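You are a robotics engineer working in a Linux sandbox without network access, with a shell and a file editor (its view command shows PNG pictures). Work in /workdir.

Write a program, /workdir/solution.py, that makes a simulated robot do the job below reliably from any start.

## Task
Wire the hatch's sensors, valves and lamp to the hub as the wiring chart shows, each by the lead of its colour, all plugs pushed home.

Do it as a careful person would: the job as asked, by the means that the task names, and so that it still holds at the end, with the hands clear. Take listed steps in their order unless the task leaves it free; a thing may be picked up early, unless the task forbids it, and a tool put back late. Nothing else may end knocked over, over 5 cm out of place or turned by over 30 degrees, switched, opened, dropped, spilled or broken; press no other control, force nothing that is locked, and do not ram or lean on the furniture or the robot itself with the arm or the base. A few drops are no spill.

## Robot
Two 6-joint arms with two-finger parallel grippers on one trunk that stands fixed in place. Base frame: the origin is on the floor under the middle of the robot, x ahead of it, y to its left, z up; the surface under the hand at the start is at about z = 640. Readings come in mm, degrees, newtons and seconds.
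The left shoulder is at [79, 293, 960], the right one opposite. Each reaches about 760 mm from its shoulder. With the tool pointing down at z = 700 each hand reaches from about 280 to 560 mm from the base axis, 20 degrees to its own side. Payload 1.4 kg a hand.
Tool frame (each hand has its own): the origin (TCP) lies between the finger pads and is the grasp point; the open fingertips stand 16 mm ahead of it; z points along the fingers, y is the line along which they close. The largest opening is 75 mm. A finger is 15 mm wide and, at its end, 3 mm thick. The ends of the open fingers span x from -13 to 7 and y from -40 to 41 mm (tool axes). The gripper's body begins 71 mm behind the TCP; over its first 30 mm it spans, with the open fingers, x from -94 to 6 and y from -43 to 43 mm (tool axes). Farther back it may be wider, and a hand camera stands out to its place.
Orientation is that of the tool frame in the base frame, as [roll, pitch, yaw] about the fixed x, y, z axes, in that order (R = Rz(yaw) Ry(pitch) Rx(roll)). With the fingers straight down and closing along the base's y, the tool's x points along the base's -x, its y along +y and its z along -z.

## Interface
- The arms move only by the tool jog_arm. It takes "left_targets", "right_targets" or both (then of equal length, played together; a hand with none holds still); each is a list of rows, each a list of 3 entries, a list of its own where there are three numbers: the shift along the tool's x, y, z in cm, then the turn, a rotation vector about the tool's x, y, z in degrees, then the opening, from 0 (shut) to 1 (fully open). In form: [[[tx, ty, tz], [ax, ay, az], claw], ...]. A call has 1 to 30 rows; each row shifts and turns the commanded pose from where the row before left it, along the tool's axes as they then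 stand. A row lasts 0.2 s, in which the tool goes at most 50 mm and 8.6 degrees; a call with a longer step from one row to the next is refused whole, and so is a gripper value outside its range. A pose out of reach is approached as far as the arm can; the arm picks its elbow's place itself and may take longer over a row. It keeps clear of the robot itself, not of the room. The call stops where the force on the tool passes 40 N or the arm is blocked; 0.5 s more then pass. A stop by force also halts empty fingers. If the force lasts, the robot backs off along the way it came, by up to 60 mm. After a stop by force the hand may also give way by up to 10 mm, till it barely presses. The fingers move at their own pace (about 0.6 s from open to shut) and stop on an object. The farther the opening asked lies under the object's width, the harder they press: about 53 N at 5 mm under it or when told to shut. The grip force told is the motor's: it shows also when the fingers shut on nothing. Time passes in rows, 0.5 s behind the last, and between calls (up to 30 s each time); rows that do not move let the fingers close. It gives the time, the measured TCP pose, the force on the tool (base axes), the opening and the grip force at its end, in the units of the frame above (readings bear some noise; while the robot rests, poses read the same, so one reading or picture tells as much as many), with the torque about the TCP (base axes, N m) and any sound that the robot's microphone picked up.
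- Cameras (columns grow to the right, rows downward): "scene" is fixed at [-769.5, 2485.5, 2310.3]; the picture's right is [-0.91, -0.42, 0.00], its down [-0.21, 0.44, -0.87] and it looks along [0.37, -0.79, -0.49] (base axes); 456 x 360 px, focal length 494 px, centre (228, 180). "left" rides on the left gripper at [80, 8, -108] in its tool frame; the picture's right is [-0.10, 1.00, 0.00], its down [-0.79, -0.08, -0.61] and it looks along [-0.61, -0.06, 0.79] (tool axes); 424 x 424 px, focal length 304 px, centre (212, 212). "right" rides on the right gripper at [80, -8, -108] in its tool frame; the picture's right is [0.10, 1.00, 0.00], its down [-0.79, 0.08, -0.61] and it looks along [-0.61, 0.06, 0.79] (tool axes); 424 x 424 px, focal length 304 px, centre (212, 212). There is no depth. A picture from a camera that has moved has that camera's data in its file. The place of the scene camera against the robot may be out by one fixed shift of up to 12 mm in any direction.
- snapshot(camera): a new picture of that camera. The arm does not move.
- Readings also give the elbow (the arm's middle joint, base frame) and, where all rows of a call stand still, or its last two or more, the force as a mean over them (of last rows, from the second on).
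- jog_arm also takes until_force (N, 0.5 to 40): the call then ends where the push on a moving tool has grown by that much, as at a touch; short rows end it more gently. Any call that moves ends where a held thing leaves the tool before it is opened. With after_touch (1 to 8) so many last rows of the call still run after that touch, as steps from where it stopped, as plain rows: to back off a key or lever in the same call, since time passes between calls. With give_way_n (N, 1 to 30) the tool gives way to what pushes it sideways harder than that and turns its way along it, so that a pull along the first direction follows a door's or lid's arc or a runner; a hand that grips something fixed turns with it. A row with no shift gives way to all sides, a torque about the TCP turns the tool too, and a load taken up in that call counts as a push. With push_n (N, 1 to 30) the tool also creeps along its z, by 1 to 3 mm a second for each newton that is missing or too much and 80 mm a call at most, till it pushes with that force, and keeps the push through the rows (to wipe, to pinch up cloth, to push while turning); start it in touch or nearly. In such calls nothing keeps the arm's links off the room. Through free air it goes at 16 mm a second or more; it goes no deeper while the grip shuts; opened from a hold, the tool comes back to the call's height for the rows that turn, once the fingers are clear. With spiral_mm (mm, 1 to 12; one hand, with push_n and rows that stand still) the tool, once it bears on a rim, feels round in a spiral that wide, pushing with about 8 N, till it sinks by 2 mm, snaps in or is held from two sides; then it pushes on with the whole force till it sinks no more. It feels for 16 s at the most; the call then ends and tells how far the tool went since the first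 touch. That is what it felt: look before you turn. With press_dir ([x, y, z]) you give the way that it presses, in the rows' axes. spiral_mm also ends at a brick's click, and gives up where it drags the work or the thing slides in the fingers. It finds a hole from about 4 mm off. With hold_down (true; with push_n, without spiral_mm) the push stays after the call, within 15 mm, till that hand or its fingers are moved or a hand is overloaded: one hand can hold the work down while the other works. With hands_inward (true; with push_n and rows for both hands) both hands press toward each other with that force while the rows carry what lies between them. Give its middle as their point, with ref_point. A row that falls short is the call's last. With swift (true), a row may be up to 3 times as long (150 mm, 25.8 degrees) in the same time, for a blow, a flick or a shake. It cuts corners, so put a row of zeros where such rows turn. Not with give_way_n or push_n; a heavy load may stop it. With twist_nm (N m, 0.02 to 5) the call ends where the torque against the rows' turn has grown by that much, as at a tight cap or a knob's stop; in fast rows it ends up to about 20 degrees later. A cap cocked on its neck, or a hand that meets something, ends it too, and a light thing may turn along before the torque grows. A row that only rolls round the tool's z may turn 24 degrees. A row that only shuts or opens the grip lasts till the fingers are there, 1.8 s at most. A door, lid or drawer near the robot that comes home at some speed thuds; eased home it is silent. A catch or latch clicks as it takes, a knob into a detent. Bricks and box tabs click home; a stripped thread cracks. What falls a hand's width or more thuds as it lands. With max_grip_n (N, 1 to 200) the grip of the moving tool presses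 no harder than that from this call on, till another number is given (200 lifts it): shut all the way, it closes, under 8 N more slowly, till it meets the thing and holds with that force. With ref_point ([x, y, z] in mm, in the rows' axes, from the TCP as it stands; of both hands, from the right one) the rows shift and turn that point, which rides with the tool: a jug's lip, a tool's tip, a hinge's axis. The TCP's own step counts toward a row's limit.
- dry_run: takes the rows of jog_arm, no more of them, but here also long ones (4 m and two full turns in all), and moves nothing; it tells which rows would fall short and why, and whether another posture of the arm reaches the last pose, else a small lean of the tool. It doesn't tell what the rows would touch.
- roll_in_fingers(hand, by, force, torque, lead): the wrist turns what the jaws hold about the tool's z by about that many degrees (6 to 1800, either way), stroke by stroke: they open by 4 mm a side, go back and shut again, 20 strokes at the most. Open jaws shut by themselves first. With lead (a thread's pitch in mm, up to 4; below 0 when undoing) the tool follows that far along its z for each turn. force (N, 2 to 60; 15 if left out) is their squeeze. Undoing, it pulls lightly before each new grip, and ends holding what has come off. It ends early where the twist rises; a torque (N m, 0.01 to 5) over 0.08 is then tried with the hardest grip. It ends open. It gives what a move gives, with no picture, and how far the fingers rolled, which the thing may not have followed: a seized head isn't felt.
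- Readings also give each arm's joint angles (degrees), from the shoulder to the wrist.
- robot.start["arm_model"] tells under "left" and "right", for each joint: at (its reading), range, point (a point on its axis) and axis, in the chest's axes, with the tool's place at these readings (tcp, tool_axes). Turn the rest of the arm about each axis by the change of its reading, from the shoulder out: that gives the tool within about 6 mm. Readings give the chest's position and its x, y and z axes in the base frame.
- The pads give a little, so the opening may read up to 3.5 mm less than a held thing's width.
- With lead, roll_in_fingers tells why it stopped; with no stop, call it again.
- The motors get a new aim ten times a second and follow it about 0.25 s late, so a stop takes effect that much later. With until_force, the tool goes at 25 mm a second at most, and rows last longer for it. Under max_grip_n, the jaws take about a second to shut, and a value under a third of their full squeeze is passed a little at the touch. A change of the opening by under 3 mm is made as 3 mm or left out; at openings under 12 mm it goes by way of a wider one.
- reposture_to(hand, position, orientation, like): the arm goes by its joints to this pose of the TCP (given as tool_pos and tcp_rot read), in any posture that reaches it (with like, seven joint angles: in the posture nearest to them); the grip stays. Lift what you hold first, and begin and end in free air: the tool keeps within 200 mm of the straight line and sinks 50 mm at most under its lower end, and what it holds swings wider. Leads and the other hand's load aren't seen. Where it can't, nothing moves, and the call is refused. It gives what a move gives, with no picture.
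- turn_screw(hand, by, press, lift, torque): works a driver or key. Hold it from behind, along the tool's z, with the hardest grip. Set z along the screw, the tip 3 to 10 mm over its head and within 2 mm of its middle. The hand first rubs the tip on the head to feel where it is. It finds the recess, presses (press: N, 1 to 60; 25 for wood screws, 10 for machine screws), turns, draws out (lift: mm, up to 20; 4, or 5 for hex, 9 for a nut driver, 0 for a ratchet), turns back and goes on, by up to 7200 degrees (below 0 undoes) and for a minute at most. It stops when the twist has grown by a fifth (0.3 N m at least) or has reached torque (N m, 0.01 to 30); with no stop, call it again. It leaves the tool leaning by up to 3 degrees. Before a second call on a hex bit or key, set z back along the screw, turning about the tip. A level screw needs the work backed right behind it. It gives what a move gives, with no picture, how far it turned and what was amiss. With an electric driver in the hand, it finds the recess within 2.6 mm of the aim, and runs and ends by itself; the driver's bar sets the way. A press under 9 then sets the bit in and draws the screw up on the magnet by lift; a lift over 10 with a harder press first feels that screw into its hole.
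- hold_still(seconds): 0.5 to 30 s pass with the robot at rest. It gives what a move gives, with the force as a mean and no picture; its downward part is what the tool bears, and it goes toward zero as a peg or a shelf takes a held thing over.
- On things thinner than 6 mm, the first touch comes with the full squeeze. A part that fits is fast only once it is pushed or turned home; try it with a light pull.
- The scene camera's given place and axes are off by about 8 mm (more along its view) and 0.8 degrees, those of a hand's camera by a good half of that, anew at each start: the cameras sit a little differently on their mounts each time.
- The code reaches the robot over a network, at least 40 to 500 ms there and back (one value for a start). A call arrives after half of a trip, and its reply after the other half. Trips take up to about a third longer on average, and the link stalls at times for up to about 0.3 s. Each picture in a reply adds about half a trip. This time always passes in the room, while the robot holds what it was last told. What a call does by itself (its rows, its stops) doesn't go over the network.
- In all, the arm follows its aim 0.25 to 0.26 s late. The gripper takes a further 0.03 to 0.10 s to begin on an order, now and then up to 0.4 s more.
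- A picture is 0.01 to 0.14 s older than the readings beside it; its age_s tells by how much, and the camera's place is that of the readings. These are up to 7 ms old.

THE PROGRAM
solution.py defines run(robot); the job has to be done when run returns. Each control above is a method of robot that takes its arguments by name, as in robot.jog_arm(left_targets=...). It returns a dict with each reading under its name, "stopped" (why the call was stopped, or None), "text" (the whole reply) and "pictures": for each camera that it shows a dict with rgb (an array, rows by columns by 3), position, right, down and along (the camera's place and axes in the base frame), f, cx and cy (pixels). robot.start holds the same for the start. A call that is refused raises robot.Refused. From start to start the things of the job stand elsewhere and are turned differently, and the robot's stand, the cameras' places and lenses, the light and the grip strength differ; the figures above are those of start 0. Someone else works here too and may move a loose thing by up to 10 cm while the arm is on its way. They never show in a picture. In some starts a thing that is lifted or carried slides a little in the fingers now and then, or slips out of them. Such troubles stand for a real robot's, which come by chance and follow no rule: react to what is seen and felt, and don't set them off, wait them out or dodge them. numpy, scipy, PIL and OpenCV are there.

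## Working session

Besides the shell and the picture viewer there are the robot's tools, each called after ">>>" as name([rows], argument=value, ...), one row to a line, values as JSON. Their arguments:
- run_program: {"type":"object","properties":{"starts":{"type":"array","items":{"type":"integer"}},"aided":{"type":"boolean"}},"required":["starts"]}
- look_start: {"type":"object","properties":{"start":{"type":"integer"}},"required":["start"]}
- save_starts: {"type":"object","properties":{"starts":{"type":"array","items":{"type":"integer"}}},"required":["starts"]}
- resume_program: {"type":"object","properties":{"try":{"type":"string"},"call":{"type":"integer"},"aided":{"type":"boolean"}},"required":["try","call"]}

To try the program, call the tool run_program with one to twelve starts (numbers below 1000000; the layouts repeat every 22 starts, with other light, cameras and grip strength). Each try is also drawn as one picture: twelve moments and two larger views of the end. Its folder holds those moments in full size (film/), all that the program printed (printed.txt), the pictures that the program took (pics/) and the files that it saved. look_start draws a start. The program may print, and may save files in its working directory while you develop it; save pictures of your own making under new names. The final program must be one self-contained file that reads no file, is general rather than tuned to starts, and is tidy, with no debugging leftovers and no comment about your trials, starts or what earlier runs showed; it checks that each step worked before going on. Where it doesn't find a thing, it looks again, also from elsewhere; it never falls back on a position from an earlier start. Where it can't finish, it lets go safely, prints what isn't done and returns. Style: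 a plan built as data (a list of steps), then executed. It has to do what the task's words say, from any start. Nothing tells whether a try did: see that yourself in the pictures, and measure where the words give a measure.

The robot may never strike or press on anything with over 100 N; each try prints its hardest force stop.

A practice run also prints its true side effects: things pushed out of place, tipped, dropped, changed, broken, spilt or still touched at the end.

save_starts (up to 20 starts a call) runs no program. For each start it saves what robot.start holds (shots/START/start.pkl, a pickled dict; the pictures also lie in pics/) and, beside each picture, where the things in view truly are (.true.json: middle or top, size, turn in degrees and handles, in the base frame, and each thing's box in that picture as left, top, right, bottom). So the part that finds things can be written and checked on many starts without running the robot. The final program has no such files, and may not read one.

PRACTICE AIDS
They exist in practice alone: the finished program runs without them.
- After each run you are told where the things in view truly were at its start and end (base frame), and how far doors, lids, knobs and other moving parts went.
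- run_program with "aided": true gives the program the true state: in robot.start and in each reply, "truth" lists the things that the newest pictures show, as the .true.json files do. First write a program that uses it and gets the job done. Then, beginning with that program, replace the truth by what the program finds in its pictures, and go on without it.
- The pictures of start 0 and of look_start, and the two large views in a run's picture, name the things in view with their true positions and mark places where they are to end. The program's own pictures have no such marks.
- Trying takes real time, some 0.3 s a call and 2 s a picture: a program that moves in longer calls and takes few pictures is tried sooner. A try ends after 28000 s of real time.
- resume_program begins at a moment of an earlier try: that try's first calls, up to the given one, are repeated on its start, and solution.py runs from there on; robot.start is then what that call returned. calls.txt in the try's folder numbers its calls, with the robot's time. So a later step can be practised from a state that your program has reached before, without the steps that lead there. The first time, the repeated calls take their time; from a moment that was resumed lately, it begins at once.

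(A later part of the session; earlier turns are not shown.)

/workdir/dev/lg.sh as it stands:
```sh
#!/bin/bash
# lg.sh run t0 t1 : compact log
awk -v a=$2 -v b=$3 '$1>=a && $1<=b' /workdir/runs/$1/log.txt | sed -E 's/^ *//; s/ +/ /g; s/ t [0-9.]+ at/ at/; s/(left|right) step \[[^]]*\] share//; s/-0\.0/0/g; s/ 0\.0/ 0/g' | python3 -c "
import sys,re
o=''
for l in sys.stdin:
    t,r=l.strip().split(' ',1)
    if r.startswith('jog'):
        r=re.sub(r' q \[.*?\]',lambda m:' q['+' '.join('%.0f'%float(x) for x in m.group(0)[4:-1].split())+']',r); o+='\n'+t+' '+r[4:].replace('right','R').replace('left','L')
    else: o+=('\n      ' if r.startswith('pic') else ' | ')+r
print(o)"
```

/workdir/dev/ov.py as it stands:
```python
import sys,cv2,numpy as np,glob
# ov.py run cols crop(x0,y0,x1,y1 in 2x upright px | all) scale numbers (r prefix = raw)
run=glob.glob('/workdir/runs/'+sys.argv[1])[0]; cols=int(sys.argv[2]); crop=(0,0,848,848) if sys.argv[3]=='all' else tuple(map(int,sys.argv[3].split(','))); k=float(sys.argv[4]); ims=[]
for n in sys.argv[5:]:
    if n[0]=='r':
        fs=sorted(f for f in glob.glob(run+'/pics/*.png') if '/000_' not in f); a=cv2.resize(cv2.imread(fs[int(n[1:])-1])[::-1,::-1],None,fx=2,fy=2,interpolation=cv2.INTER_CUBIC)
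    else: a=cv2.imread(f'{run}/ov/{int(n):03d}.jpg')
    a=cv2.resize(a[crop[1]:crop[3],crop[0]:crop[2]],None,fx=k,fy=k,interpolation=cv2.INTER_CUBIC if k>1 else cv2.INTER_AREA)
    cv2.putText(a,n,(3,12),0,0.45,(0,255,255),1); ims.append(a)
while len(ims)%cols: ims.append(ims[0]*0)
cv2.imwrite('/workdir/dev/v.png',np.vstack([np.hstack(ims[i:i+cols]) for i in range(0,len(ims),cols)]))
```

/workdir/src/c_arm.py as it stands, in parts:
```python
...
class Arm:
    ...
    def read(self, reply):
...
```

```bash
cd /workdir && python dev/ov.py 010_start1 3 124,248,724,848 0.7 100 102 103 104 105 108
```

```text
(no output)
```

View /workdir/dev/v.png

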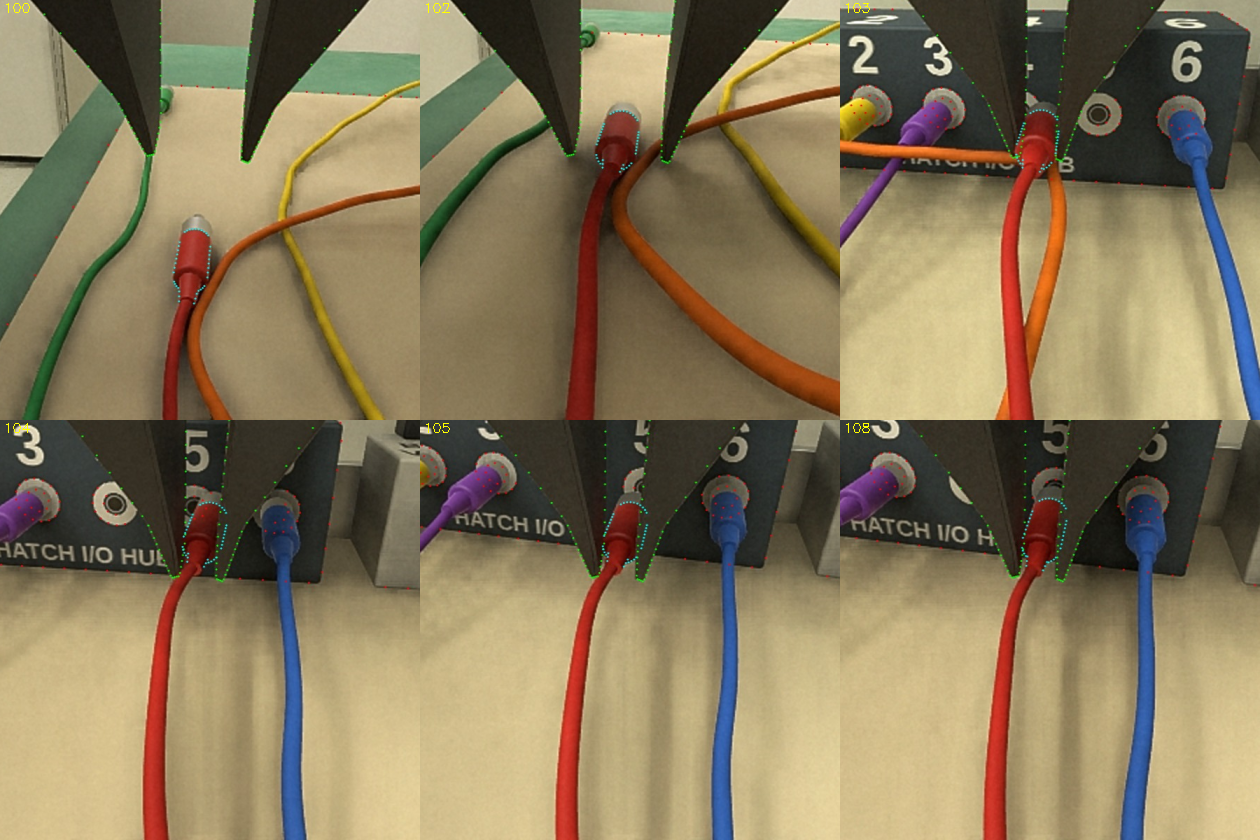

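```bash
cd /workdir && dev/lg.sh 010_start9 425 520; dev/lg.sh 010_start9 615 690
```

```text
439 140 L 18 at [28.4 20.0 48.6 1.9 -27.1 -2.0] q[25 49 107 1 105 24] lag [-0.9 7.0 -2.4 -11.6 -5.5 -6.2] F [-1.8 0.6 2.2] w 10.80 58.10
445 141 L 5 at [40.1 19.6 47.5 1.5 -28.1 -1.6] q[25 50 105 1 105 24] lag [-0.6 5.7 -2.7 -7.3 -5.0 -1.7] F [-3.0 1.3 2.0] w 10.80 57.90
      pic 54  0.94 n 137 | held [7.2 -0.3 -1.6 0 -0.2 -0.1] 0.53 wide [-1.0 0.1 1.3 0 -2.9 0.2] 0.78 | SLID | miss [-32.9 0.1 3.1 1.2 -1.2 -1.0]
452 143 L 6 at [52.6 17.6 44.8 1.0 -28.8 -1.0] q[24 52 102 1 105 24] lag [0.2 6.6 -2.6 -0.6 0.9 1.4] F [-2.7 0.8 1.3] w 10.80 58.10
      pic 55  0.94 n 141 | held [6.0 -0.2 -0.2 0 -3.2 0.2] 0.78 wide [-0.1 0.1 0.5 0 -1.3 0.3] 0.75 | miss [-20.5 0 0.3 0.8 -2.1 -0.3]
456 145 L 1 at [37.3 19.0 47.1 1.2 -25.5 -1.8] q[24 51 103 5 103 24] lag [1.0 0.5 -6.5 17.2 -5.5 -3.3] F [2.3 -1.0 -3.3] w 10.80 57.70
460 146 L 5 at [45.7 19.1 49.8 0.7 -25.7 -1.3] q[23 51 101 6 103 24] lag [1.3 7.0 -8.1 7.4 -1.2 -1.3] F [-3.5 1.1 1.8] w 10.80 58.00
      pic 56  0.94 n 138 | held [6.2 -0.2 -0.3 0 -3.1 0.2] 0.78 wide [0.1 0.1 0.1 0 -0.4 0.1] 0.78 | miss [-28.2 1.3 3.4 0.7 1.2 -0.8]
467 148 L 6 at [55.2 15.2 46.7 0.6 -26.3 -1.1] q[23 53 98 6 103 24] lag [-0.9 4.8 -1.9 -2.1 -1.3 -0.4] F [-2.2 0.8 1.5] w 10.80 58.00
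      pic 57  0.93 n 132 | held [5.9 -0.2 -0.3 0 -3.2 0.2] 0.78 wide [0 0.1 0.5 0 -1.3 0.2] 0.72 | miss [-18.7 -2.7 0.5 0.4 0.4 -0.7]
473 150 L 5 at [61.0 16.9 46.3 0.3 -26.7 -0.5] q[23 54 97 6 103 24] lag [-0.5 6.0 -3.7 -0.4 -0.6 -0.1] F [-3.4 1.0 1.6] w 10.80 57.70
      pic 58  0.93 n 138 | held [5.8 -0.2 -0.2 0 -3.4 0.2] 0.75 wide [-0.2 0.1 0.9 0 -2.0 0.1] 0.78 | miss [-12.9 -0.3 0.5 0.2 0 -0.2]
478 152 L 3 at [67.3 17.1 46.2 -0.1 -26.9 0.1] q[22 54 96 6 103 24] lag [0.4 6.7 -2.5 -4.5 1.6 -1.0] F [-4.7 1.1 1.6] w 10.80 57.90
484 153 L 7 at [71.2 16.7 47.2 -0.5 -27.9 0.4] q[22 54 96 5 103 24] lag [-1.3 3.3 -9.4 -75.5 27.7 -0.4] F [-6.4 0 -2.0] w 10.80 57.80
      pic 59  0.95 n 143 | held [6.1 -0.3 -0.4 0 -3.1 0.2] 0.75 wide [0.6 0.1 -0.3 0 0 0.3] 0.72 | ENTRY [-4.6 -0.5 0.1 -0.3 -0.2 0.3]
493 155 L 7 at [75.6 17.0 46.6 -0.9 -28.6 0.8] q[22 54 96 4 103 24] lag [-3.5 0.9 -22.6 -158.3 58.2 -0.8] F [-14.9 -0.1 -3.0] w 10.80 57.60 | PUSH [-14.9 -0.1 -3.0]
496 156 L 6 at [69.7 16.6 43.8 -0.5 -27.2 0.2] q[22 55 96 5 103 24] lag [0.6 7.1 -9.7 12.0 1.8 -0.6] F [-3.7 1.0 2.0] w 10.80 57.90
      pic 60  0.97 n 148 | held [5.9 -0.2 -0.5 0 -3.1 0.1] 0.75 wide [0 0.1 0 0 -0.1 0.2] 0.78 | AFTER [-1.0 -0.4 -0.1 -0.6 -0.9 0.2]
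502 158 L 2 at [72.4 16.6 45.7 -0.7 -27.8 0.4] q[22 55 96 5 103 24] lag [0 7.6 -10.2 13.1 1.5 -0.1] F [-0.4 0.1 0.1] w 23.80 00
504 159 L 6 at [73.8 18.6 90.5 -0.8 -28.2 0.5] q[22 48 96 11 103 23] lag [2.9 0.8 -3.5 6.3 0.5 2.4] F [2.3 -1.5 -1.8] w 23.80 0.10
      pic 61  0.96 n 179 | SEATED hub port 3 [-5.8 0.1 0.1 0 -0.2 -0.1] 1.00 | TROUBLE the purple plug did not stay in hub port 3
507 162 L 8 at [-45.6 3.0 200.2 -0.2 9.2 -0.7] q[24 45 74 71 87 27] lag [4.6 1.6 0.2 5.7 -3.6 10.7] F [-2.7 1.2 0.8] w 23.80 00
      pic 62  0.90 n 123
511 165 L 9 at [-50.3 221.4 199.5 -0.4 10.2 0.2] q[-5 35 92 65 92 -2] lag [4.3 -2.0 1.2 -1.5 4.0 2.5] F [0.4 0.3 0] w 23.80 0.10
      pic 63  0.97 n 153 | TROUBLE no hand can get at the purple plug | TROUBLE no hand can get at the purple plug | TROUBLE no hand can get at the purple plug | TROUBLE no hand can get at the purple plug | TROUBLE no hand can get at the purple plug | TROUBLE no hand can get at the purple plug | TROUBLE no hand can get at the purple plug | TROUBLE no hand can get at the purple plug | TROUBLE no hand can get at the purple plug | TROUBLE no hand can get at the purple plug | TROUBLE no hand can get at the purple plug

621 207 L 19 at [38.6 52.0 48.0 1.1 -27.0 -1.8] q[20 48 109 -1 102 20] lag [0.0 4.6 -1.1 -7.3 0.5 -3.0] F [-1.4 0.3 1.1] w 10.80 57.90
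630 208 L 5 at [50.4 51.6 48.1 0.8 -28.0 -1.3] q[20 50 106 -1 102 19] lag [-0.1 4.7 -0.2 -6.8 0 -1.2] F [-3.3 0.5 2.0] w 10.80 57.60
      pic 78  0.97 n 140 | held [-0.7 0.2 -1.5 0 0 -0.1] 0.78 wide [1.2 -0.2 -0.2 0 -0.8 0] 0.78 | miss [-29.6 -1.0 2.6 0.8 1.9 -1.3]
642 210 L 5 at [59.7 50.5 44.6 0.6 -28.6 -1.0] q[19 51 104 -1 102 19] lag [-0.4 3.0 0.5 -0.1 0.1 -0.2] F [-3.2 0.6 1.9] w 10.80 58.00
      pic 79  0.95 n 131 | held [-0.8 0.3 -1.4 0 0 0] 0.78 wide [0.9 0 -0.1 0 -0.8 0.1] 0.78 | miss [-20.3 -0.2 -0.6 0.5 1.4 -0.8]
651 212 L 5 at [67.2 51.2 44.7 0.4 -29.2 -0.6] q[19 52 103 -1 102 19] lag [0.0 2.7 1.1 -0.1 -0.9 -0.2] F [-1.8 0 1.4] w 10.80 58.40
      pic 80  0.93 n 135 | held [-0.9 0.3 -1.4 0 -0.1 0] 0.78 wide [0.7 0 0.2 0 -1.5 0.3] 0.80 | miss [-12.9 0.3 -0.6 0.4 0.8 -0.3]
660 214 L 3 at [70.2 52.0 44.3 0.5 -28.7 -0.4] q[18 52 102 0 102 19] lag [0.0 4.0 0.9 -11.4 0.2 0.1] F [-5.1 0.7 4.7] w 10.80 58.00
667 215 L 7 at [72.8 51.8 45.3 0.4 -29.5 -0.2] q[18 52 102 -1 102 19] lag [-2.0 1.2 -6.9 -86.3 20.9 0] F [-10.8 0 3.9] w 10.80 58.20
      pic 81  0.93 n 134 | held [-0.9 0.3 -1.4 0 -0.1 0.1] 0.78 wide [0.9 0.1 0 0 -1.0 0.3] 0.78 | ENTRY [-10.3 1.1 -1.2 0.3 1.1 0]
676 217 L 4 at [67.4 52.2 42.9 0.4 -27.9 -0.5] q[18 52 102 0 102 19] lag [-0.4 7.1 -4.3 -12.3 2.3 -0.1] F [-7.4 0.6 6.2] w 10.80 57.60
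      pic 82  0.92 n 131 | held [-0.9 0.3 -1.4 0 -0.1 0.1] 0.78 wide [0.9 0.1 0 0 -1.1 0.3] 0.78 | AFTER [-10.3 1.1 -1.2 0.3 1.3 -0.2]
683 219 L 2 at [39.9 52.2 45.7 1.1 -26.7 -2.1] q[20 49 108 -1 102 19] lag [1.7 -3.1 3.6 -5.2 2.9 1.0] F [3.0 -1.6 -3.1] w 10.80 58.10
```

```bash
cd /workdir && cat > dev/push.py <<'E'
import re,sys,glob,numpy as np
np.set_printoptions(precision=1,suppress=True,linewidth=200,floatmode='fixed',sign=' ')
def vec(l): return [np.array(list(map(float,x.split()))) for x in re.findall(r'\[([-\d. ]+)\]',l)]
rows=[]
for f in sorted(glob.glob('runs/%s*/log.txt'%sys.argv[1])):
    L=open(f).read().split('\n')
    for i,l in enumerate(L):
        if 'PUSH' in l:
            jb=[x for x in L[i-14:i] if ' jog ' in x][-4:]; ja=[x for x in L[i:i+8] if ' jog ' in x]
            E=vec([x for x in L[i-4:i] if 'ENTRY' in x][0])[0]; A=vec([x for x in L[i:i+7] if 'AFTER' in x][0])[0]
            S=[x for x in L[i:i+11] if 'SEATED' in x]
            H=vec([x for x in L[i-5:i] if 'held' in x][0])[0]
            p=vec(jb[-1]); e=vec(jb[-2])
            rows.append((('snap' in l)+2*any('snap' in x for x in ja[:1]),f.split('/')[1][9:],l.split()[0],'q',p[1][[0,2,4]].round().astype(int),'E',E[[0,1,2,4,5]],'held',H[[0,2]],'F1',e[3][0],'x1',e[0][0],'F2',p[3],'x2',p[0][0],'p',p[0][4],'A',A[0],'S',vec(S[0])[0][0] if S else ''))
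for r in sorted(rows,key=lambda r:r[0]): print(*r)
E
python dev/push.py 010 | awk 'NR<=45'
```

```text
0 11 393 q [ 16  98  99] E [-6.0  0.5 -0.3  1.0 -0.7] held [-0.4 -0.1] F1 -9.4 x1 76.2 F2 [-19.7  -1.5  -1.5] x2 79.7 p -30.2 A -3.0 S 
0 11 607 q [-2 93 90] E [-7.1  0.3  0.0  0.2  0.1] held [-1.6 -0.1] F1 -11.0 x1 75.8 F2 [-19.6  -0.1  -0.4] x2 79.0 p -30.6 A -4.9 S 
0 11 1592 q [  6  93  93] E [-5.7 -0.3 -0.2 -0.4  0.5] held [-0.2  0.8] F1 -9.1 x1 75.2 F2 [-19.6   0.0  -2.2] x2 79.3 p -31.1 A -3.3 S 
0 11 1655 q [  6  93  93] E [-6.5 -0.2 -0.1 -0.2 -0.0] held [-0.2  0.7] F1 -5.8 x1 75.6 F2 [-19.0   1.4  -4.8] x2 79.3 p -31.1 A -3.8 S 
0 12 248 q [ -2 102  90] E [-7.4  0.3  0.3  0.7 -0.6] held [-0.2 -0.5] F1 -5.0 x1 74.3 F2 [-16.7   0.6  -6.1] x2 78.4 p -30.3 A -4.6 S 
0 12 287 q [ -3 102  90] E [-7.7  0.3  0.5  0.0 -0.7] held [-0.2 -0.5] F1 -6.4 x1 74.1 F2 [-18.1   1.4  -3.3] x2 78.5 p -31.3 A -4.9 S 
0 12 503 q [  16  100   97] E [-5.7 -0.2 -0.1  0.2  0.4] held [-1.5 -0.3] F1 -9.1 x1 77.1 F2 [-19.9   1.7  -4.2] x2 81.2 p -30.8 A -2.3 S -5.4
0 12 1052 q [  18   87  100] E [-5.6 -0.0  1.2 -0.7 -0.3] held [ 1.9  1.8] F1 -9.3 x1 75.1 F2 [-20.9  -1.8  -1.1] x2 77.9 p -27.0 A -3.0 S 
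0 12 1115 q [  18   87  100] E [-5.7  0.0  1.3 -0.6 -0.1] held [ 1.9  1.7] F1 -9.6 x1 74.9 F2 [-19.4  -3.1  -2.5] x2 78.1 p -27.0 A -3.7 S 
0 5 522 q [  22   90  103] E [-7.8 -0.0  0.8  0.4 -0.3] held [-1.2  1.6] F1 -12.7 x1 75.7 F2 [-18.2  -1.0  -1.3] x2 78.7 p -30.4 A -5.3 S 
0 5 678 q [  23  104  107] E [-5.7  0.1  1.0  0.7 -0.2] held [-1.4 -2.3] F1 -4.7 x1 75.0 F2 [-14.8  -1.4  -3.6] x2 79.2 p -42.1 A -2.6 S -2.9
0 8 317 q [  39   83  109] E [-6.8 -0.1  1.5 -2.7 -1.0] held [ 0.4 -0.6] F1 -5.5 x1 75.5 F2 [-19.4  -5.0   0.4] x2 79.0 p -30.8 A -4.0 S 
0 8 961 q [  15  113   98] E [-6.3 -0.3 -0.3 -0.0  0.6] held [ 0.4  0.5] F1 -9.2 x1 75.0 F2 [-17.3   2.0  -5.4] x2 77.7 p -30.4 A -4.3 S 
0 8 1020 q [  14  113   98] E [-7.9  0.0  0.1  0.5  0.4] held [ 0.4  0.5] F1 -8.4 x1 73.6 F2 [-17.7   1.1  -5.4] x2 78.2 p -30.1 A -4.5 S 
0 9 207 q [  14  106  100] E [-7.4 -0.1  0.5  0.1  0.3] held [-0.4  0.6] F1 -7.5 x1 74.6 F2 [-15.6  -1.3  -7.6] x2 77.3 p -31.0 A -5.3 S 
0 9 253 q [  14  105  100] E [-5.4 -0.1  0.4  0.2  0.3] held [-0.4  0.5] F1 -11.3 x1 76.5 F2 [-17.0  -0.6  -3.5] x2 78.5 p -30.6 A -4.2 S 
0 9 493 q [  22   96  103] E [-4.6 -0.5  0.1 -0.2  0.3] held [ 6.1 -0.4] F1 -6.4 x1 71.2 F2 [-14.9  -0.1  -3.0] x2 75.6 p -28.6 A -1.0 S -5.8
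0 9 906 q [  19  111  105] E [-3.7 -0.1  0.2  0.3 -0.0] held [-0.2 -5.2] F1 -8.2 x1 75.5 F2 [-15.3  -0.2  -3.5] x2 78.3 p -38.9 A -1.7 S -4.1
0 9 1343 q [  30   84  109] E [-4.7 -0.2  1.3  0.2  0.1] held [ 2.2  0.7] F1 -9.1 x1 74.6 F2 [-24.5   4.4   3.5] x2 77.0 p -30.9 A -2.7 S -6.0
0 9 1450 q [ -5 111  91] E [-6.8 -0.4 -0.7 -0.1  0.3] held [-0.6  1.4] F1 -7.7 x1 75.5 F2 [-18.6  -1.4  -4.1] x2 79.4 p -30.7 A -5.2 S 
0 9 1506 q [ -5 111  91] E [-7.9 -0.3 -0.4  0.2  0.3] held [-0.6  1.4] F1 -6.3 x1 74.5 F2 [-16.5  -1.8  -6.4] x2 77.9 p -30.5 A -5.3 S 
1 1 114 q [  28  110  105] E [-7.8 -0.2 -0.2  0.5  0.2] held [-0.7  0.4] F1 -9.0 x1 75.3 F2 [-19.0   4.3  -2.0] x2 81.5 p -30.9 A -1.4 S -1.0
1 1 205 q [  42   58  113] E [-6.7  0.2  0.3 -0.2  0.2] held [-1.4  0.6] F1 -11.8 x1 76.7 F2 [-20.0  -5.8  -0.3] x2 82.1 p -31.4 A -1.2 S -1.1
1 1 293 q [   8  116   97] E [-6.6  0.2  0.4  1.0 -0.7] held [-1.6 -1.7] F1 -9.3 x1 76.5 F2 [-16.5  -0.8  -4.0] x2 83.1 p -30.6 A -0.7 S 0.3
1 1 413 q [  37   80  110] E [-7.5 -0.1  1.2  0.3 -0.1] held [-1.9 -0.7] F1 -10.3 x1 75.8 F2 [-20.9  -5.2  -0.6] x2 82.1 p -30.8 A -1.9 S 0.1
1 1 504 q [   9  120   95] E [-6.2 -0.1  0.4 -0.1  0.8] held [-1.1  0.6] F1 -9.7 x1 76.3 F2 [-17.1   1.9  -4.5] x2 83.0 p -31.7 A -0.5 S -0.5
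1 1 595 q [  40   92  111] E [-7.1  0.2  0.9  0.2  0.5] held [ 0.4  1.2] F1 -8.4 x1 74.5 F2 [-21.4   7.1   1.8] x2 80.2 p -31.3 A -1.4 S -0.4
1 1 701 q [  17  110  101] E [-6.5  0.4 -0.7  0.8 -0.4] held [-0.3  1.6] F1 -9.8 x1 75.2 F2 [-17.4  -2.3  -4.7] x2 81.3 p -30.5 A -0.9 S -0.7
1 1 803 q [  26  101  105] E [-6.6  0.2  0.6  0.3 -0.5] held [-1.5  0.9] F1 -9.7 x1 76.8 F2 [-20.9  -3.9   1.1] x2 82.3 p -30.8 A -1.1 S -0.2
1 1 1428 q [  19  117  101] E [-6.4 -0.2  0.2 -0.7  2.2] held [-0.8 -0.5] F1 -7.5 x1 76.2 F2 [-20.2   3.3  -1.3] x2 82.6 p -31.8 A -0.8 S -0.6
1 1 1533 q [  46   72  114] E [-7.1  0.1  0.8  0.0  0.5] held [-0.6  0.5] F1 -8.7 x1 75.7 F2 [-21.0   8.5   1.5] x2 81.5 p -31.4 A -1.8 S -0.5
1 11 112 q [ 14  88  98] E [-5.9 -0.1  0.4  0.2  0.4] held [-0.7  0.3] F1 -11.6 x1 76.4 F2 [-19.6   0.9   0.0] x2 82.2 p -31.2 A -0.4 S -0.3
1 11 306 q [  22   80  101] E [-7.2  0.1  1.4  0.5  0.4] held [-0.9 -0.8] F1 -10.2 x1 75.2 F2 [-21.1   3.0  -1.7] x2 82.5 p -31.6 A -0.7 S 0.5
1 11 543 q [  29   67  105] E [-6.3  0.2  0.5 -0.3  0.7] held [-1.2 -0.0] F1 -7.2 x1 76.2 F2 [-20.1   3.6  -0.3] x2 82.6 p -31.7 A -0.3 S -0.4
1 11 776 q [  26   74  103] E [-6.5  0.1  0.2 -0.2  0.4] held [-0.6  0.8] F1 -10.9 x1 75.6 F2 [-20.6   1.9  -1.0] x2 82.0 p -31.5 A -0.8 S -0.8
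1 11 879 q [  23   89  102] E [-7.9 -0.0  1.2  0.3 -0.3] held [-2.0  0.9] F1 -11.7 x1 76.7 F2 [-25.1  -5.1   4.5] x2 81.5 p -31.1 A -2.9 S 
1 11 1117 q [  23   91  103] E [-4.8  0.1  1.0 -0.8 -0.8] held [ 1.4  0.4] F1 -8.8 x1 75.7 F2 [-18.0  -3.9  -3.7] x2 82.4 p -32.7 A 1.7 S 1.1
1 11 1289 q [  30   77  106] E [-4.2  0.3  0.5 -1.5 -0.7] held [-1.5 -0.6] F1 -5.3 x1 79.0 F2 [-18.6  -5.0  -3.4] x2 85.6 p -33.0 A 2.9 S 0.6
1 11 1364 q [   7  102   95] E [-6.9  0.1  0.0  0.0 -0.5] held [-1.0  0.4] F1 -7.4 x1 75.6 F2 [-20.0  -1.4  -3.2] x2 83.8 p -31.5 A -0.1 S -0.5
1 11 1486 q [  34   68  108] E [-5.2  0.2  1.0 -0.7 -0.5] held [-0.0  1.4] F1 -12.6 x1 76.1 F2 [-17.8  -3.9  -1.7] x2 82.4 p -32.1 A 0.5 S 0.8
1 11 1701 q [  6  93  94] E [-6.2 -0.0  1.1 -4.2  0.4] held [-0.0  0.8] F1 -6.4 x1 75.8 F2 [-17.5   1.0  -4.8] x2 83.3 p -32.0 A 0.5 S -1.0
1 11 1817 q [  32   58  106] E [-5.6  0.1  0.3 -1.2  0.2] held [-0.3  0.6] F1 -8.2 x1 76.3 F2 [-23.6   4.7   1.4] x2 82.2 p -32.3 A -0.1 S -1.0
1 12 99 q [  31   81  105] E [-6.6 -0.5  0.1  0.1  0.3] held [ 0.4 -1.3] F1 -10.7 x1 74.5 F2 [-21.0   5.3  -1.1] x2 81.1 p -31.3 A -0.1 S -0.2
1 12 177 q [  33   65  108] E [-6.6  0.0  0.7 -0.2 -0.4] held [-1.6  0.9] F1 -10.6 x1 77.0 F2 [-19.1  -3.7  -1.1] x2 82.6 p -31.4 A -1.1 S -0.2
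1 12 326 q [ -2 102  90] E [-5.7  0.2  0.4 -0.3 -0.4] held [-0.1 -0.3] F1 -9.7 x1 75.7 F2 [-20.9  -0.3  -1.5] x2 82.6 p -32.0 A -0.1 S -0.3
```

```bash
cd /workdir && python dev/push.py 010 | tail -5; dev/lg.sh 010_start9 391 425; grep -h " plug \[" runs/010_start*/log.txt | awk 'NR%2==0' | sed -E 's/ +/ /g; s/ 6.2 -?0.0 -?0.0//' | awk '{printf "%s  ||", $0; if (NR%2==0) print ""}' | cut -c1-200
```

```text
2 1 923 q [ -2 118  92] E [-6.5  0.1 -0.0  0.3 -0.3] held [-0.7 -1.0] F1 -9.7 x1 75.9 F2 [-17.9   0.5  -0.3] x2 78.8 p -30.4 A -0.6 S -0.4
2 1 1344 q [  49   60  114] E [-7.9  0.1  0.2 -0.4  0.5] held [-1.2  0.4] F1 -7.8 x1 75.6 F2 [-18.1   4.9  -0.6] x2 79.4 p -30.7 A -1.3 S -1.3
2 11 448 q [ 15  99  99] E [-6.5  0.4  0.0  0.0 -0.3] held [-0.5 -0.2] F1 -9.3 x1 75.7 F2 [-20.6  -1.9  -2.3] x2 79.6 p -31.2 A 0.4 S -0.5
2 11 666 q [-2 93 89] E [-7.7  0.3  0.2  0.1  0.1] held [-1.6 -0.1] F1 -9.0 x1 75.9 F2 [-21.4  -0.1  -2.4] x2 79.7 p -30.7 A -0.7 S -0.9
2 5 86 q [  33   69  108] E [-7.0  0.0  0.5 -0.2 -0.2] held [ 0.0  0.1] F1 -6.3 x1 74.8 F2 [-21.1  -4.2  -0.5] x2 78.1 p -30.8 A -0.3 S -0.0

391 125 R 12 at [-165.2 -532.2 245.5 -2.8 -3.5 -4.3] q[-22 10 113 56 91 -20] lag [-7.3 4.3 -12.6 17.7 -8.2 -24.3] F [0.7 -0.2 -1.1] w 23.80 00 | CHOSE purple hub port 3 left [-0.1 306.2 6.2 0 0 89.1] turn 0 cost 10.00
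396 127 L 18 at [-2.3 268.9 69.5 0.3 -29.3 88.6] q[-6 43 111 26 121 86] lag [-0.3 8.2 -2.6 -7.1 7.0 4.1] F [-0.6 0.4 1.0] w 27.80 00
      pic 49  1.00 n 50
402 130 L 17 at [-48.8 223.4 198.2 0.5 9.8 0.4] q[-5 35 92 64 93 -1] lag [3.5 -2.7 0.6 3.9 -5.2 -0.8] F [1.4 0.4 -1.6] w 27.80 0.10
      pic 50  0.99 n 139 | CHOSE purple hub port 3 left [-2.2 218.1 6.2 0 0 78.3] turn 0 cost 10.00
409 133 L 17 at [-10.2 184.1 66.2 0.3 -29.4 77.7] q[8 42 113 26 121 89] lag [3.0 2.2 -1.7 0.8 6.2 8.9] F [0.2 0.1 1.2] w 27.80 00
      pic 51  0.89 n 90
413 135 L 4 at [-10.1 183.3 29.3 0.1 -30.1 78.3] q[8 49 112 20 122 90] lag [2.3 0.9 -1.5 -0.4 5.7 7.6] F [-2.3 0.9 1.3] w 27.80 0.10
      pic 52  0.87 n 53 | plug [-2.2 217.2 6.2 0 0 77.6] 0.78 hand [0.3 1.0 13.2 0.2 0 0.8]
416 137 L 4 at [-9.9 181.2 16.4 0.1 -30.2 78.4] q[8 52 112 18 122 90] lag [-1.7 0.3 1.8 -7.4 4.4 1.8] F [-1.9 1.2 1.9] w 27.80 00
      pic 53  0.89 n 47 | plug [-1.4 223.6 6.2 0 0 78.5] 0.68 hand [-8.5 0.1 0.5 0.2 -0.1 -0.1]
421 139 L 2 at [-9.8 182.2 15.7 -0.4 -30.3 78.7] q[8 52 112 18 122 90] lag [-0.5 1.0 -3.2 1.8 3.4 2.8] F [0.2 -0.3 3.3] w 10.80 57.80
 62 plug [35.4 235.3 90.2] 1.00 hand [0.2 -1.4 0.3 -0.1 -0.1 -10.6]  || 142 plug [35.6 -279.7 -80.3] 0.97 hand [1.4 1.1 -0.1 0.1 -0.2 -0.0]  ||
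 230 plug [-1.1 -234.6 -89.6] 0.95 hand [1.9 0.4 2.1 -0.0 0.0 5.0]  || 340 plug [3.7 223.3 81.7] 0.85 hand [2.6 0.1 1.9 -0.1 -0.2 0.5]  ||
 445 plug [-34.0 233.1 77.6] 1.00 hand [0.7 -1.2 -0.1 -0.4 0.1 -4.7]  || 545 plug [-46.4 -156.5 -86.1] 0.97 hand [-0.5 -1.8 -1.3 -0.4 0.1 -0.2]  ||
 617 plug [-72.6 -234.8 -89.3] 0.97 hand [0.9 1.1 -0.2 0.3 0.1 9.7]  || 734 plug [-75.3 273.2 86.2] 0.88 hand [1.9 0.1 0.1 -0.1 0.2 1.0]  ||
 832 plug [-106.1 -305.2 -90.0] 0.97 hand [0.6 -2.7 1.6 -0.2 -0.1 0.2]  || 985 plug [-110.3 135.8 88.5] 0.95 hand [-0.9 -0.3 0.3 -0.0 -0.3 0.0]  ||
1301 plug [45.1 -50.6 8.3] 0.95 hand [0.9 1.0 0.1 0.0 0.1 0.2]  ||1363 plug [-144.5 305.8 89.5] 0.97 hand [0.7 -0.1 1.2 -0.1 -0.1 -9.2]  ||
1463 plug [-149.6 -197.7 -100.5] 0.93 hand [0.8 -0.6 -0.4 -0.4 0.0 -0.2]  || 62 plug [35.5 235.4 90.4] 1.00 hand [0.5 0.8 0.1 0.1 -0.2 -0.8]  ||
 148 plug [34.6 -281.2 -80.1] 0.97 hand [0.8 -0.2 0.3 -0.4 0.0 0.2]  || 202 plug [-39.3 -206.9 -60.0] 0.97 hand [1.0 0.8 0.7 -0.0 -0.2 -0.6]  ||
 335 plug [-2.1 -234.1 -89.4] 0.93 hand [1.1 1.3 0.9 0.3 0.2 4.3]  || 487 plug [-4.6 219.5 77.4] 0.60 hand [1.2 -1.0 0.6 0.0 -0.0 0.9]  ||
 562 plug [-33.8 233.7 85.0] 1.00 hand [1.5 1.5 0.6 0.5 -0.3 0.0]  || 721 plug [-39.1 -154.3 -85.0] 0.97 hand [0.5 -0.3 -0.5 -0.2 0.1 -0.3]  ||
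 805 plug [-76.5 -233.4 -90.7] 0.93 hand [2.9 0.6 0.0 -0.1 0.0 14.6]  ||1053 plug [46.3 -158.8 -3.9] 0.90 hand [-1.8 -0.7 -0.7 0.2 -0.0 1.5]  ||
1166 plug [-74.3 274.6 85.1] 0.78 hand [0.3 -0.3 -0.4 -0.1 -0.1 1.2]  ||1228 plug [-71.5 189.1 54.4] 0.93 hand [0.5 0.8 0.1 0.1 0.1 3.4]  ||
1309 plug [-111.4 -305.2 -90.6] 0.97 hand [1.0 0.1 0.1 -0.0 -0.3 5.3]  ||1407 plug [-117.9 147.6 93.4] 0.90 hand [1.9 -2.8 0.7 -0.2 -0.4 0.5]  ||
1518 plug [-144.6 306.2 89.5] 0.93 hand [-0.1 -0.6 -0.2 -0.3 0.0 0.2]  ||1736 plug [-150.0 -190.0 -98.4] 0.95 hand [0.2 0.0 -0.3 -0.3 0.2 -1.1]  ||
 51 plug [35.4 236.0 90.2] 0.95 hand [-0.5 -0.2 1.7 -0.6 -0.1 -14.6]  || 124 plug [35.8 -280.9 -80.5] 1.00 hand [1.5 -2.5 -0.7 -0.3 -0.2 0.4]  ||
 201 plug [-1.6 -234.0 -89.6] 0.95 hand [0.6 0.9 0.9 0.4 -0.0 0.4]  || 366 plug [-0.7 224.7 80.3] 0.82 hand [-2.9 -0.7 -0.7 -0.3 -0.1 -0.9]  ||
 450 plug [-33.3 234.0 79.4] 1.00 hand [1.8 1.7 0.5 0.3 -0.1 -9.5]  || 536 plug [-43.9 -154.9 -85.4] 1.00 hand [0.6 0.8 1.1 0.0 -0.2 -0.8]  ||
 627 plug [-73.2 -234.6 -89.8] 0.88 hand [2.4 1.0 -0.3 0.8 0.1 -0.1]  || 729 plug [-76.6 273.6 85.5] 0.70 hand [0.5 -0.1 0.8 0.2 -0.0 0.9]  ||
 806 plug [-106.2 -304.6 -89.4] 0.97 hand [0.3 1.9 0.6 0.2 -0.1 -0.9]  || 936 plug [-120.4 148.3 98.1] 0.70 hand [-2.7 -3.8 0.5 0.1 -0.2 -1.0]  ||
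1223 plug [40.3 -52.5 0.5] 1.00 hand [-0.4 -1.3 -0.4 -0.1 0.1 0.3]  ||1294 plug [-144.5 -235.3 -89.4] 1.00 hand [1.2 -0.5 -0.5 -0.5 -0.2 -0.2]  ||
1363 plug [-138.5 318.0 77.8] 0.95 hand [-0.0 0.6 1.1 0.3 0.1 -10.1]  || 49 plug [35.9 235.6 90.0] 0.97 hand [0.2 -0.4 0.8 -0.3 -0.3 -0.0]  ||
 106 plug [36.0 -282.2 -83.8] 0.97 hand [0.4 -1.3 -0.2 -0.2 0.1 0.4]  || 178 plug [-1.0 -233.9 -89.7] 0.95 hand [1.1 0.2 1.3 0.1 -0.0 -0.4]  ||
 258 plug [2.9 228.1 82.7] 0.78 hand [1.9 -0.5 0.9 0.0 0.1 -0.8]  || 333 plug [-32.8 234.1 76.2] 0.97 hand [0.0 -2.6 -0.8 -0.7 -0.1 -9.5]  ||
 426 plug [-52.1 -156.3 -87.4] 1.00 hand [1.3 -0.2 -1.2 -0.1 0.0 -0.6]  || 591 plug [48.8 61.0 30.3] 0.53 hand [-0.5 0.5 -0.7 -0.2 0.1 -4.4]  ||
 711 plug [-71.7 -233.2 -86.2] 0.95 hand [1.0 -0.7 -0.9 0.1 -0.1 -2.7]  || 792 plug [-77.0 276.0 87.1] 0.88 hand [0.9 0.7 0.1 0.1 0.1 0.5]  ||
 943 plug [-106.4 -305.4 -89.4] 1.00 hand [0.1 -0.1 -0.4 -0.3 0.0 -0.8]  ||1062 plug [-110.0 133.7 89.9] 0.97 hand [0.3 0.5 0.0 0.0 -0.4 -0.2]  ||
1220 plug [-144.8 306.7 89.9] 0.93 hand [-1.3 0.5 -0.7 0.2 -0.1 0.8]  ||1344 plug [-143.3 -161.4 -92.6] 0.97 hand [0.4 0.2 0.3 0.1 0.1 0.1]  ||
 46 plug [35.3 235.6 90.5] 0.97 hand [2.3 1.7 0.1 0.1 -0.0 -5.5]  || 109 plug [34.9 -280.2 -79.8] 0.95 hand [0.7 -2.0 -1.1 -0.4 -0.1 0.3]  ||
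 179 plug [-1.4 -233.7 -89.9] 0.85 hand [2.0 0.8 -0.0 0.1 -0.4 5.5]  || 265 plug [4.5 227.0 83.8] 0.78 hand [-1.4 0.7 0.0 -0.1 0.2 -0.3]  ||
 382 plug [-33.0 234.3 76.8] 1.00 hand [1.1 0.8 0.4 0.1 -0.2 0.4]  || 470 plug [-42.2 -155.5 -85.1] 0.97 hand [-0.1 -1.2 -1.1 -0.2 0.1 -0.6]  ||
 537 plug [-73.5 -234.4 -89.2] 0.88 hand [1.3 0.1 -0.8 -0.0 -0.3 10.4]  || 602 plug [-74.0 275.7 86.2] 0.80 hand [5.3 -1.4 1.6 -0.2 -0.5 0.3]  ||
 695 plug [-107.3 -304.8 -89.7] 0.97 hand [0.7 1.0 0.6 0.3 -0.2 -0.7]  || 786 plug [-110.5 134.9 89.7] 0.95 hand [-0.1 -0.4 1.2 -0.1 -0.2 -0.5]  ||
 895 plug [-144.6 306.7 89.9] 0.88 hand [-0.6 0.5 0.2 -0.1 -0.1 -9.6]  ||1118 plug [-148.5 -190.4 -98.2] 0.97 hand [1.0 -0.4 -0.1 -0.2 -0.4 -0.2]  ||
 57 plug [35.9 235.7 90.3] 1.00 hand [0.5 -0.2 -0.3 -0.4 0.2 -1.2]  || 143 plug [34.8 -281.7 -81.5] 0.97 hand [-0.4 -0.7 -1.0 -0.1 -0.1 10.0]  ||
 319 plug [-2.0 -234.4 -89.5] 0.93 hand [1.6 -0.9 1.3 0.2 -0.2 13.1]  || 418 plug [-1.4 223.6 78.5] 0.68 hand [-8.5 0.1 0.5 0.2 -0.1 -0.1]  ||
 532 plug [-33.3 234.1 77.6] 0.95 hand [-0.3 2.1 -0.2 0.1 -0.2 -0.4]  || 605 plug [-47.1 -155.3 -85.9] 0.97 hand [0.7 0.3 1.2 -0.0 0.0 -1.0]  ||
 824 plug [53.8 59.6 29.4] 0.78 hand [-1.5 3.2 3.2 0.1 0.2 -10.4]  || 959 plug [-70.2 -232.7 -89.2] 0.88 hand [0.7 -1.0 1.8 0.1 0.1 0.5]  ||
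1071 plug [-71.8 272.9 86.4] 0.78 hand [-1.1 -0.9 0.9 0.1 0.0 -0.2]  ||1180 plug [-110.8 -304.2 -90.4] 0.97 hand [-0.4 -1.3 1.8 0.0 0.3 15.1]  ||
1290 plug [-122.7 143.7 94.0] 1.00 hand [-1.3 -1.4 0.3 -0.2 0.0 -14.6]  ||1378 plug [-144.7 306.6 90.0] 0.95 hand [0.3 -0.2 -1.0 0.4 -0.1 -1.0]  ||
1604 plug [-149.0 -192.0 -99.4] 1.00 hand [2.2 -0.3 -1.1 0.1 -0.3 -0.4]  ||
```

```bash
cd /workdir && python dev/ov.py 010_start9 3 124,248,724,848 0.7 51 52 53 54 59 61
```

```text
(no output)
```

View /workdir/dev/v.png

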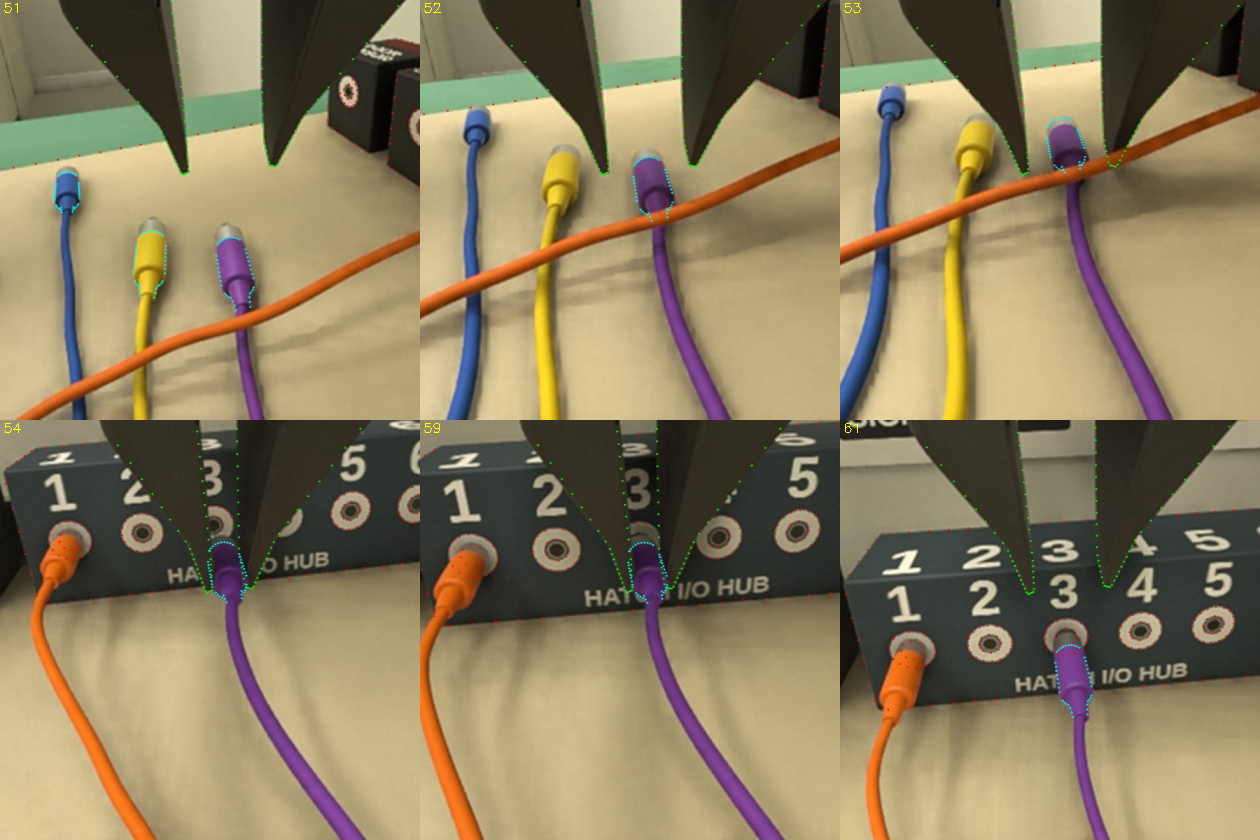

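```bash
cd /workdir && cat > dev/tens.py <<'E'
import re,sys,glob,numpy as np
np.set_printoptions(precision=0,suppress=True,linewidth=200,sign=' ')
def vec(l): return [np.array(list(map(float,x.split()))) for x in re.findall(r'\[([-\d. ]+)\]',l)]
for f in sorted(glob.glob('runs/%s*/log.txt'%sys.argv[1])):
    L=open(f).read().split('\n'); o=[]; name=None
    for i,l in enumerate(L):
        if 'CHOSE' in l: name=l.split()[2][:3]+('H' if 'hub' in l else 'D')
        if ' miss ' in l and name:
            j=vec([x for x in L[i-4:i] if ' jog ' in x][-1]); m=vec(l)[0]
            o.append('%s(%.0f,%.0f)'%(name,m[1],m[2])); name=None
    print(f.split('/')[1],*o)
E
python dev/tens.py 010; ls runs/010_start1/film; python - <<'E'
import cv2,glob,numpy as np
ims=[]
for s in (1,5,8,9,11,12):
    f=sorted(glob.glob(f'/workdir/runs/010_start{s}/film/*'))
    a=cv2.imread(f[-1]); ims.append(a)
print(a.shape,f)
E
```

```text
010_start1 oraD(-0,2) oraH(-3,1) purD(-0,3) purH(-1,2) yelD(-0,2) yelH(-2,2) bluD(-1,5) bluH(-1,3) redD(-1,4) redH(20,8) redH(-3,3) greD(-2,0) greH(-2,4)
010_start11 oraD(-0,1) oraH(-1,1) purD(1,2) purH(1,3) yelD(3,2) yelH(1,2) bluD(-3,3) bluD(-0,3) bluH(-2,2) redD(-2,1) redH(-1,4) greD(0,1) greH(3,2)
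010_start12 oraD(-0,1) oraH(-3,-0) purD(-2,3) purH(0,3) yelD(-1,2) yelH(-3,2) bluD(-1,4) bluH(1,2) redD(-1,2) redH(-0,2) redH(-1,3) greH(-2,2) greD(1,2)
010_start5 oraD(1,3) oraH(-2,2) purD(-1,1) purH(1,3) yelD(-2,2) yelH(-0,4) yelH(3,-1) bluD(-1,3) bluH(2,3) redD(1,3) redH(18,7) greD(1,4) greH(1,4)
010_start8 oraD(1,0) oraH(2,-0) purD(-0,2) purH(1,2) yelD(-0,1) yelH(-1,2) bluD(1,1) bluH(0,2) redD(0,2) redH(-1,3) greD(-2,3) greH(1,2)
010_start9 oraD(-0,4) oraH(-4,1) purD(3,0) purH(0,3) yelD(3,2) yelH(-1,3) yelH(2,0) bluD(0,3) bluH(3,2) redD(-0,1) redH(3,1) greD(4,1) greH(0,1)
00_0s.png
01_28s.png
02_64s.png
03_90s.png
04_118s.png
05_169s.png
06_213s.png
07_300s.png
08_374s.png
09_461s.png
10_635s.png
11_688s.png
(400, 640, 3) ['/workdir/runs/010_start12/film/00_0s.png', '/workdir/runs/010_start12/film/01_25s.png', '/workdir/runs/010_start12/film/02_48s.png', '/workdir/runs/010_start12/film/03_89s.png', '/workdir/runs/010_start12/film/04_114s.png', '/workdir/runs/010_start12/film/05_145s.png', '/workdir/runs/010_start12/film/06_185s.png', '/workdir/runs/010_start12/film/07_232s.png', '/workdir/runs/010_start12/film/08_292s.png', '/workdir/runs/010_start12/film/09_406s.png', '/workdir/runs/010_start12/film/10_502s.png', '/workdir/runs/010_start12/film/11_595s.png']
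```

```bash
cd /workdir && cat > dev/ends.py <<'E'
import cv2,glob,numpy as np,sys
ims=[]
for r in sorted(glob.glob('/workdir/runs/%s*'%sys.argv[1])):
    fs=sorted(glob.glob(r+'/film/*'))
    for f in (fs[2:] if len(sys.argv)>2 else fs[-1:]):
        a=cv2.resize(cv2.imread(f)[110:280,170:470],None,fx=1.6,fy=1.6,interpolation=cv2.INTER_CUBIC); cv2.putText(a,r.split('_')[-1]+' '+f.split('_')[-1][:-4],(3,12),0,0.45,(0,255,255),1); ims.append(a)
while len(ims)%3: ims.append(ims[0]*0)
cv2.imwrite('/workdir/dev/v.png',np.vstack([np.hstack(ims[i:i+3]) for i in range(0,len(ims),3)]))
E
python dev/ends.py 010; cp dev/v.png dev/v2.png; grep -n "pic" runs/010_start5/log.txt | awk '$2>1040 && $2<1215 {print $4}' | tr '\n' ' '; dev/lg.sh 010_start5 1060 1160 | cut -c1-200
```

```text
1061 349 R 4 at [-110.0 99.5 16.1 -0.1 -30.3 89.8] q[32 48 124 -10 65 -54] lag [-1.6 5.7 -1.2 -7.4 -5.6 -3.6] F [-1.4 -0.3 2.0] w 27.80 0.10
      pic 130  0.88 n 17 | plug [-110.0 133.7 6.2 0 0 89.9] 0.97 hand [0.3 0.5 0 0 -0.4 -0.2]
1068 351 R 2 at [-107.9 101.1 16.3 -0.6 -30.6 90.2] q[32 48 124 -10 65 -54] lag [-2.0 5.0 0.1 -3.2 -5.0 -2.6] F [-0.9 -0.2 1.8] w 10.80 51.80
1100 352 R 19 at [39.5 -37.8 49.9 3.8 -27.5 0] q[10 48 110 -5 92 9] lag [-2.7 9.5 -7.4 8.7 37.1 -11.1] F [-1.8 4.6 1.5] w 10.80 51.70
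1115 353 R 5 at [54.1 -37.8 49.9 3.5 -28.8 -0.3] q[10 50 107 -5 93 9] lag [-3.5 6.3 0 7.3 31.5 -11.2] F [-2.9 3.0 2.3] w 10.80 52.10
      pic 131  0.86 n 95 | held [-0.1 0.2 0.1 0 -0.1 0.1] 0.80 wide [1.0 0.1 -0.1 0 -1.0 0] 0.82 | miss [-25.5 17.5 6.7 3.3 1.0 1.6]
1133 355 R 6 at [59.8 -49.7 44.6 5.1 -28.7 -3.3] q[8 51 106 -5 92 9] lag [-1.1 7.2 -1.0 2.9 10.8 -5.3] F [-1.3 3.5 2.1] w 10.80 51.60
      pic 132  0.88 n 99 | held [-0.3 0 0.2 0 -0.2 -0.1] 0.85 wide [0.0 0 0.2 0 -0.4 -0.1] 0.85 | miss [-19.4 0.3 1.0 4.3 1.0 -1.0]
1144 357 R 5 at [63.8 -53.9 42.0 4.7 -28.8 -3.7] q[7 52 105 -5 92 9] lag [0 7.4 -5.0 0.2 -1.8 0] F [-1.9 0.1 1.8] w 10.80 51.60
      pic 133  0.87 n 101 | held [-0.3 0 0.2 0 -0.2 -0.2] 0.85 wide [-0.1 -0.2 0.3 0 -0.5 -0.3] 0.85 | miss [-15.4 -4.4 -1.6 3.9 0.8 -1.6]
1149 359 R 1 at [42.0 -47.4 46.5 1.1 -27.4 0.3] q[10 49 109 -5 95 8] lag [0.8 1.8 -1.0 6.6 12.9 -6.4] F [2.2 0.7 -2.2] w 10.80 52.10
1155 360 R 5 at [53.3 -47.9 49.1 0.4 -28.5 0.4] q[10 50 106 -4 96 8] lag [-1.7 6.4 0.2 0.3 4.1 -4.9] F [-2.3 -0.1 1.7] w 10.80 52.00
      pic 134  0.90 n 102 | held [-0.2 -0.1 0.2 0 -0.1 -0.2] 0.80 wide [0.2 -0.1 0.2 0 -0.6 -0.2] 0.80 | miss [-26.2 3.6 5.3 0.5 1.3 0.4]
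```

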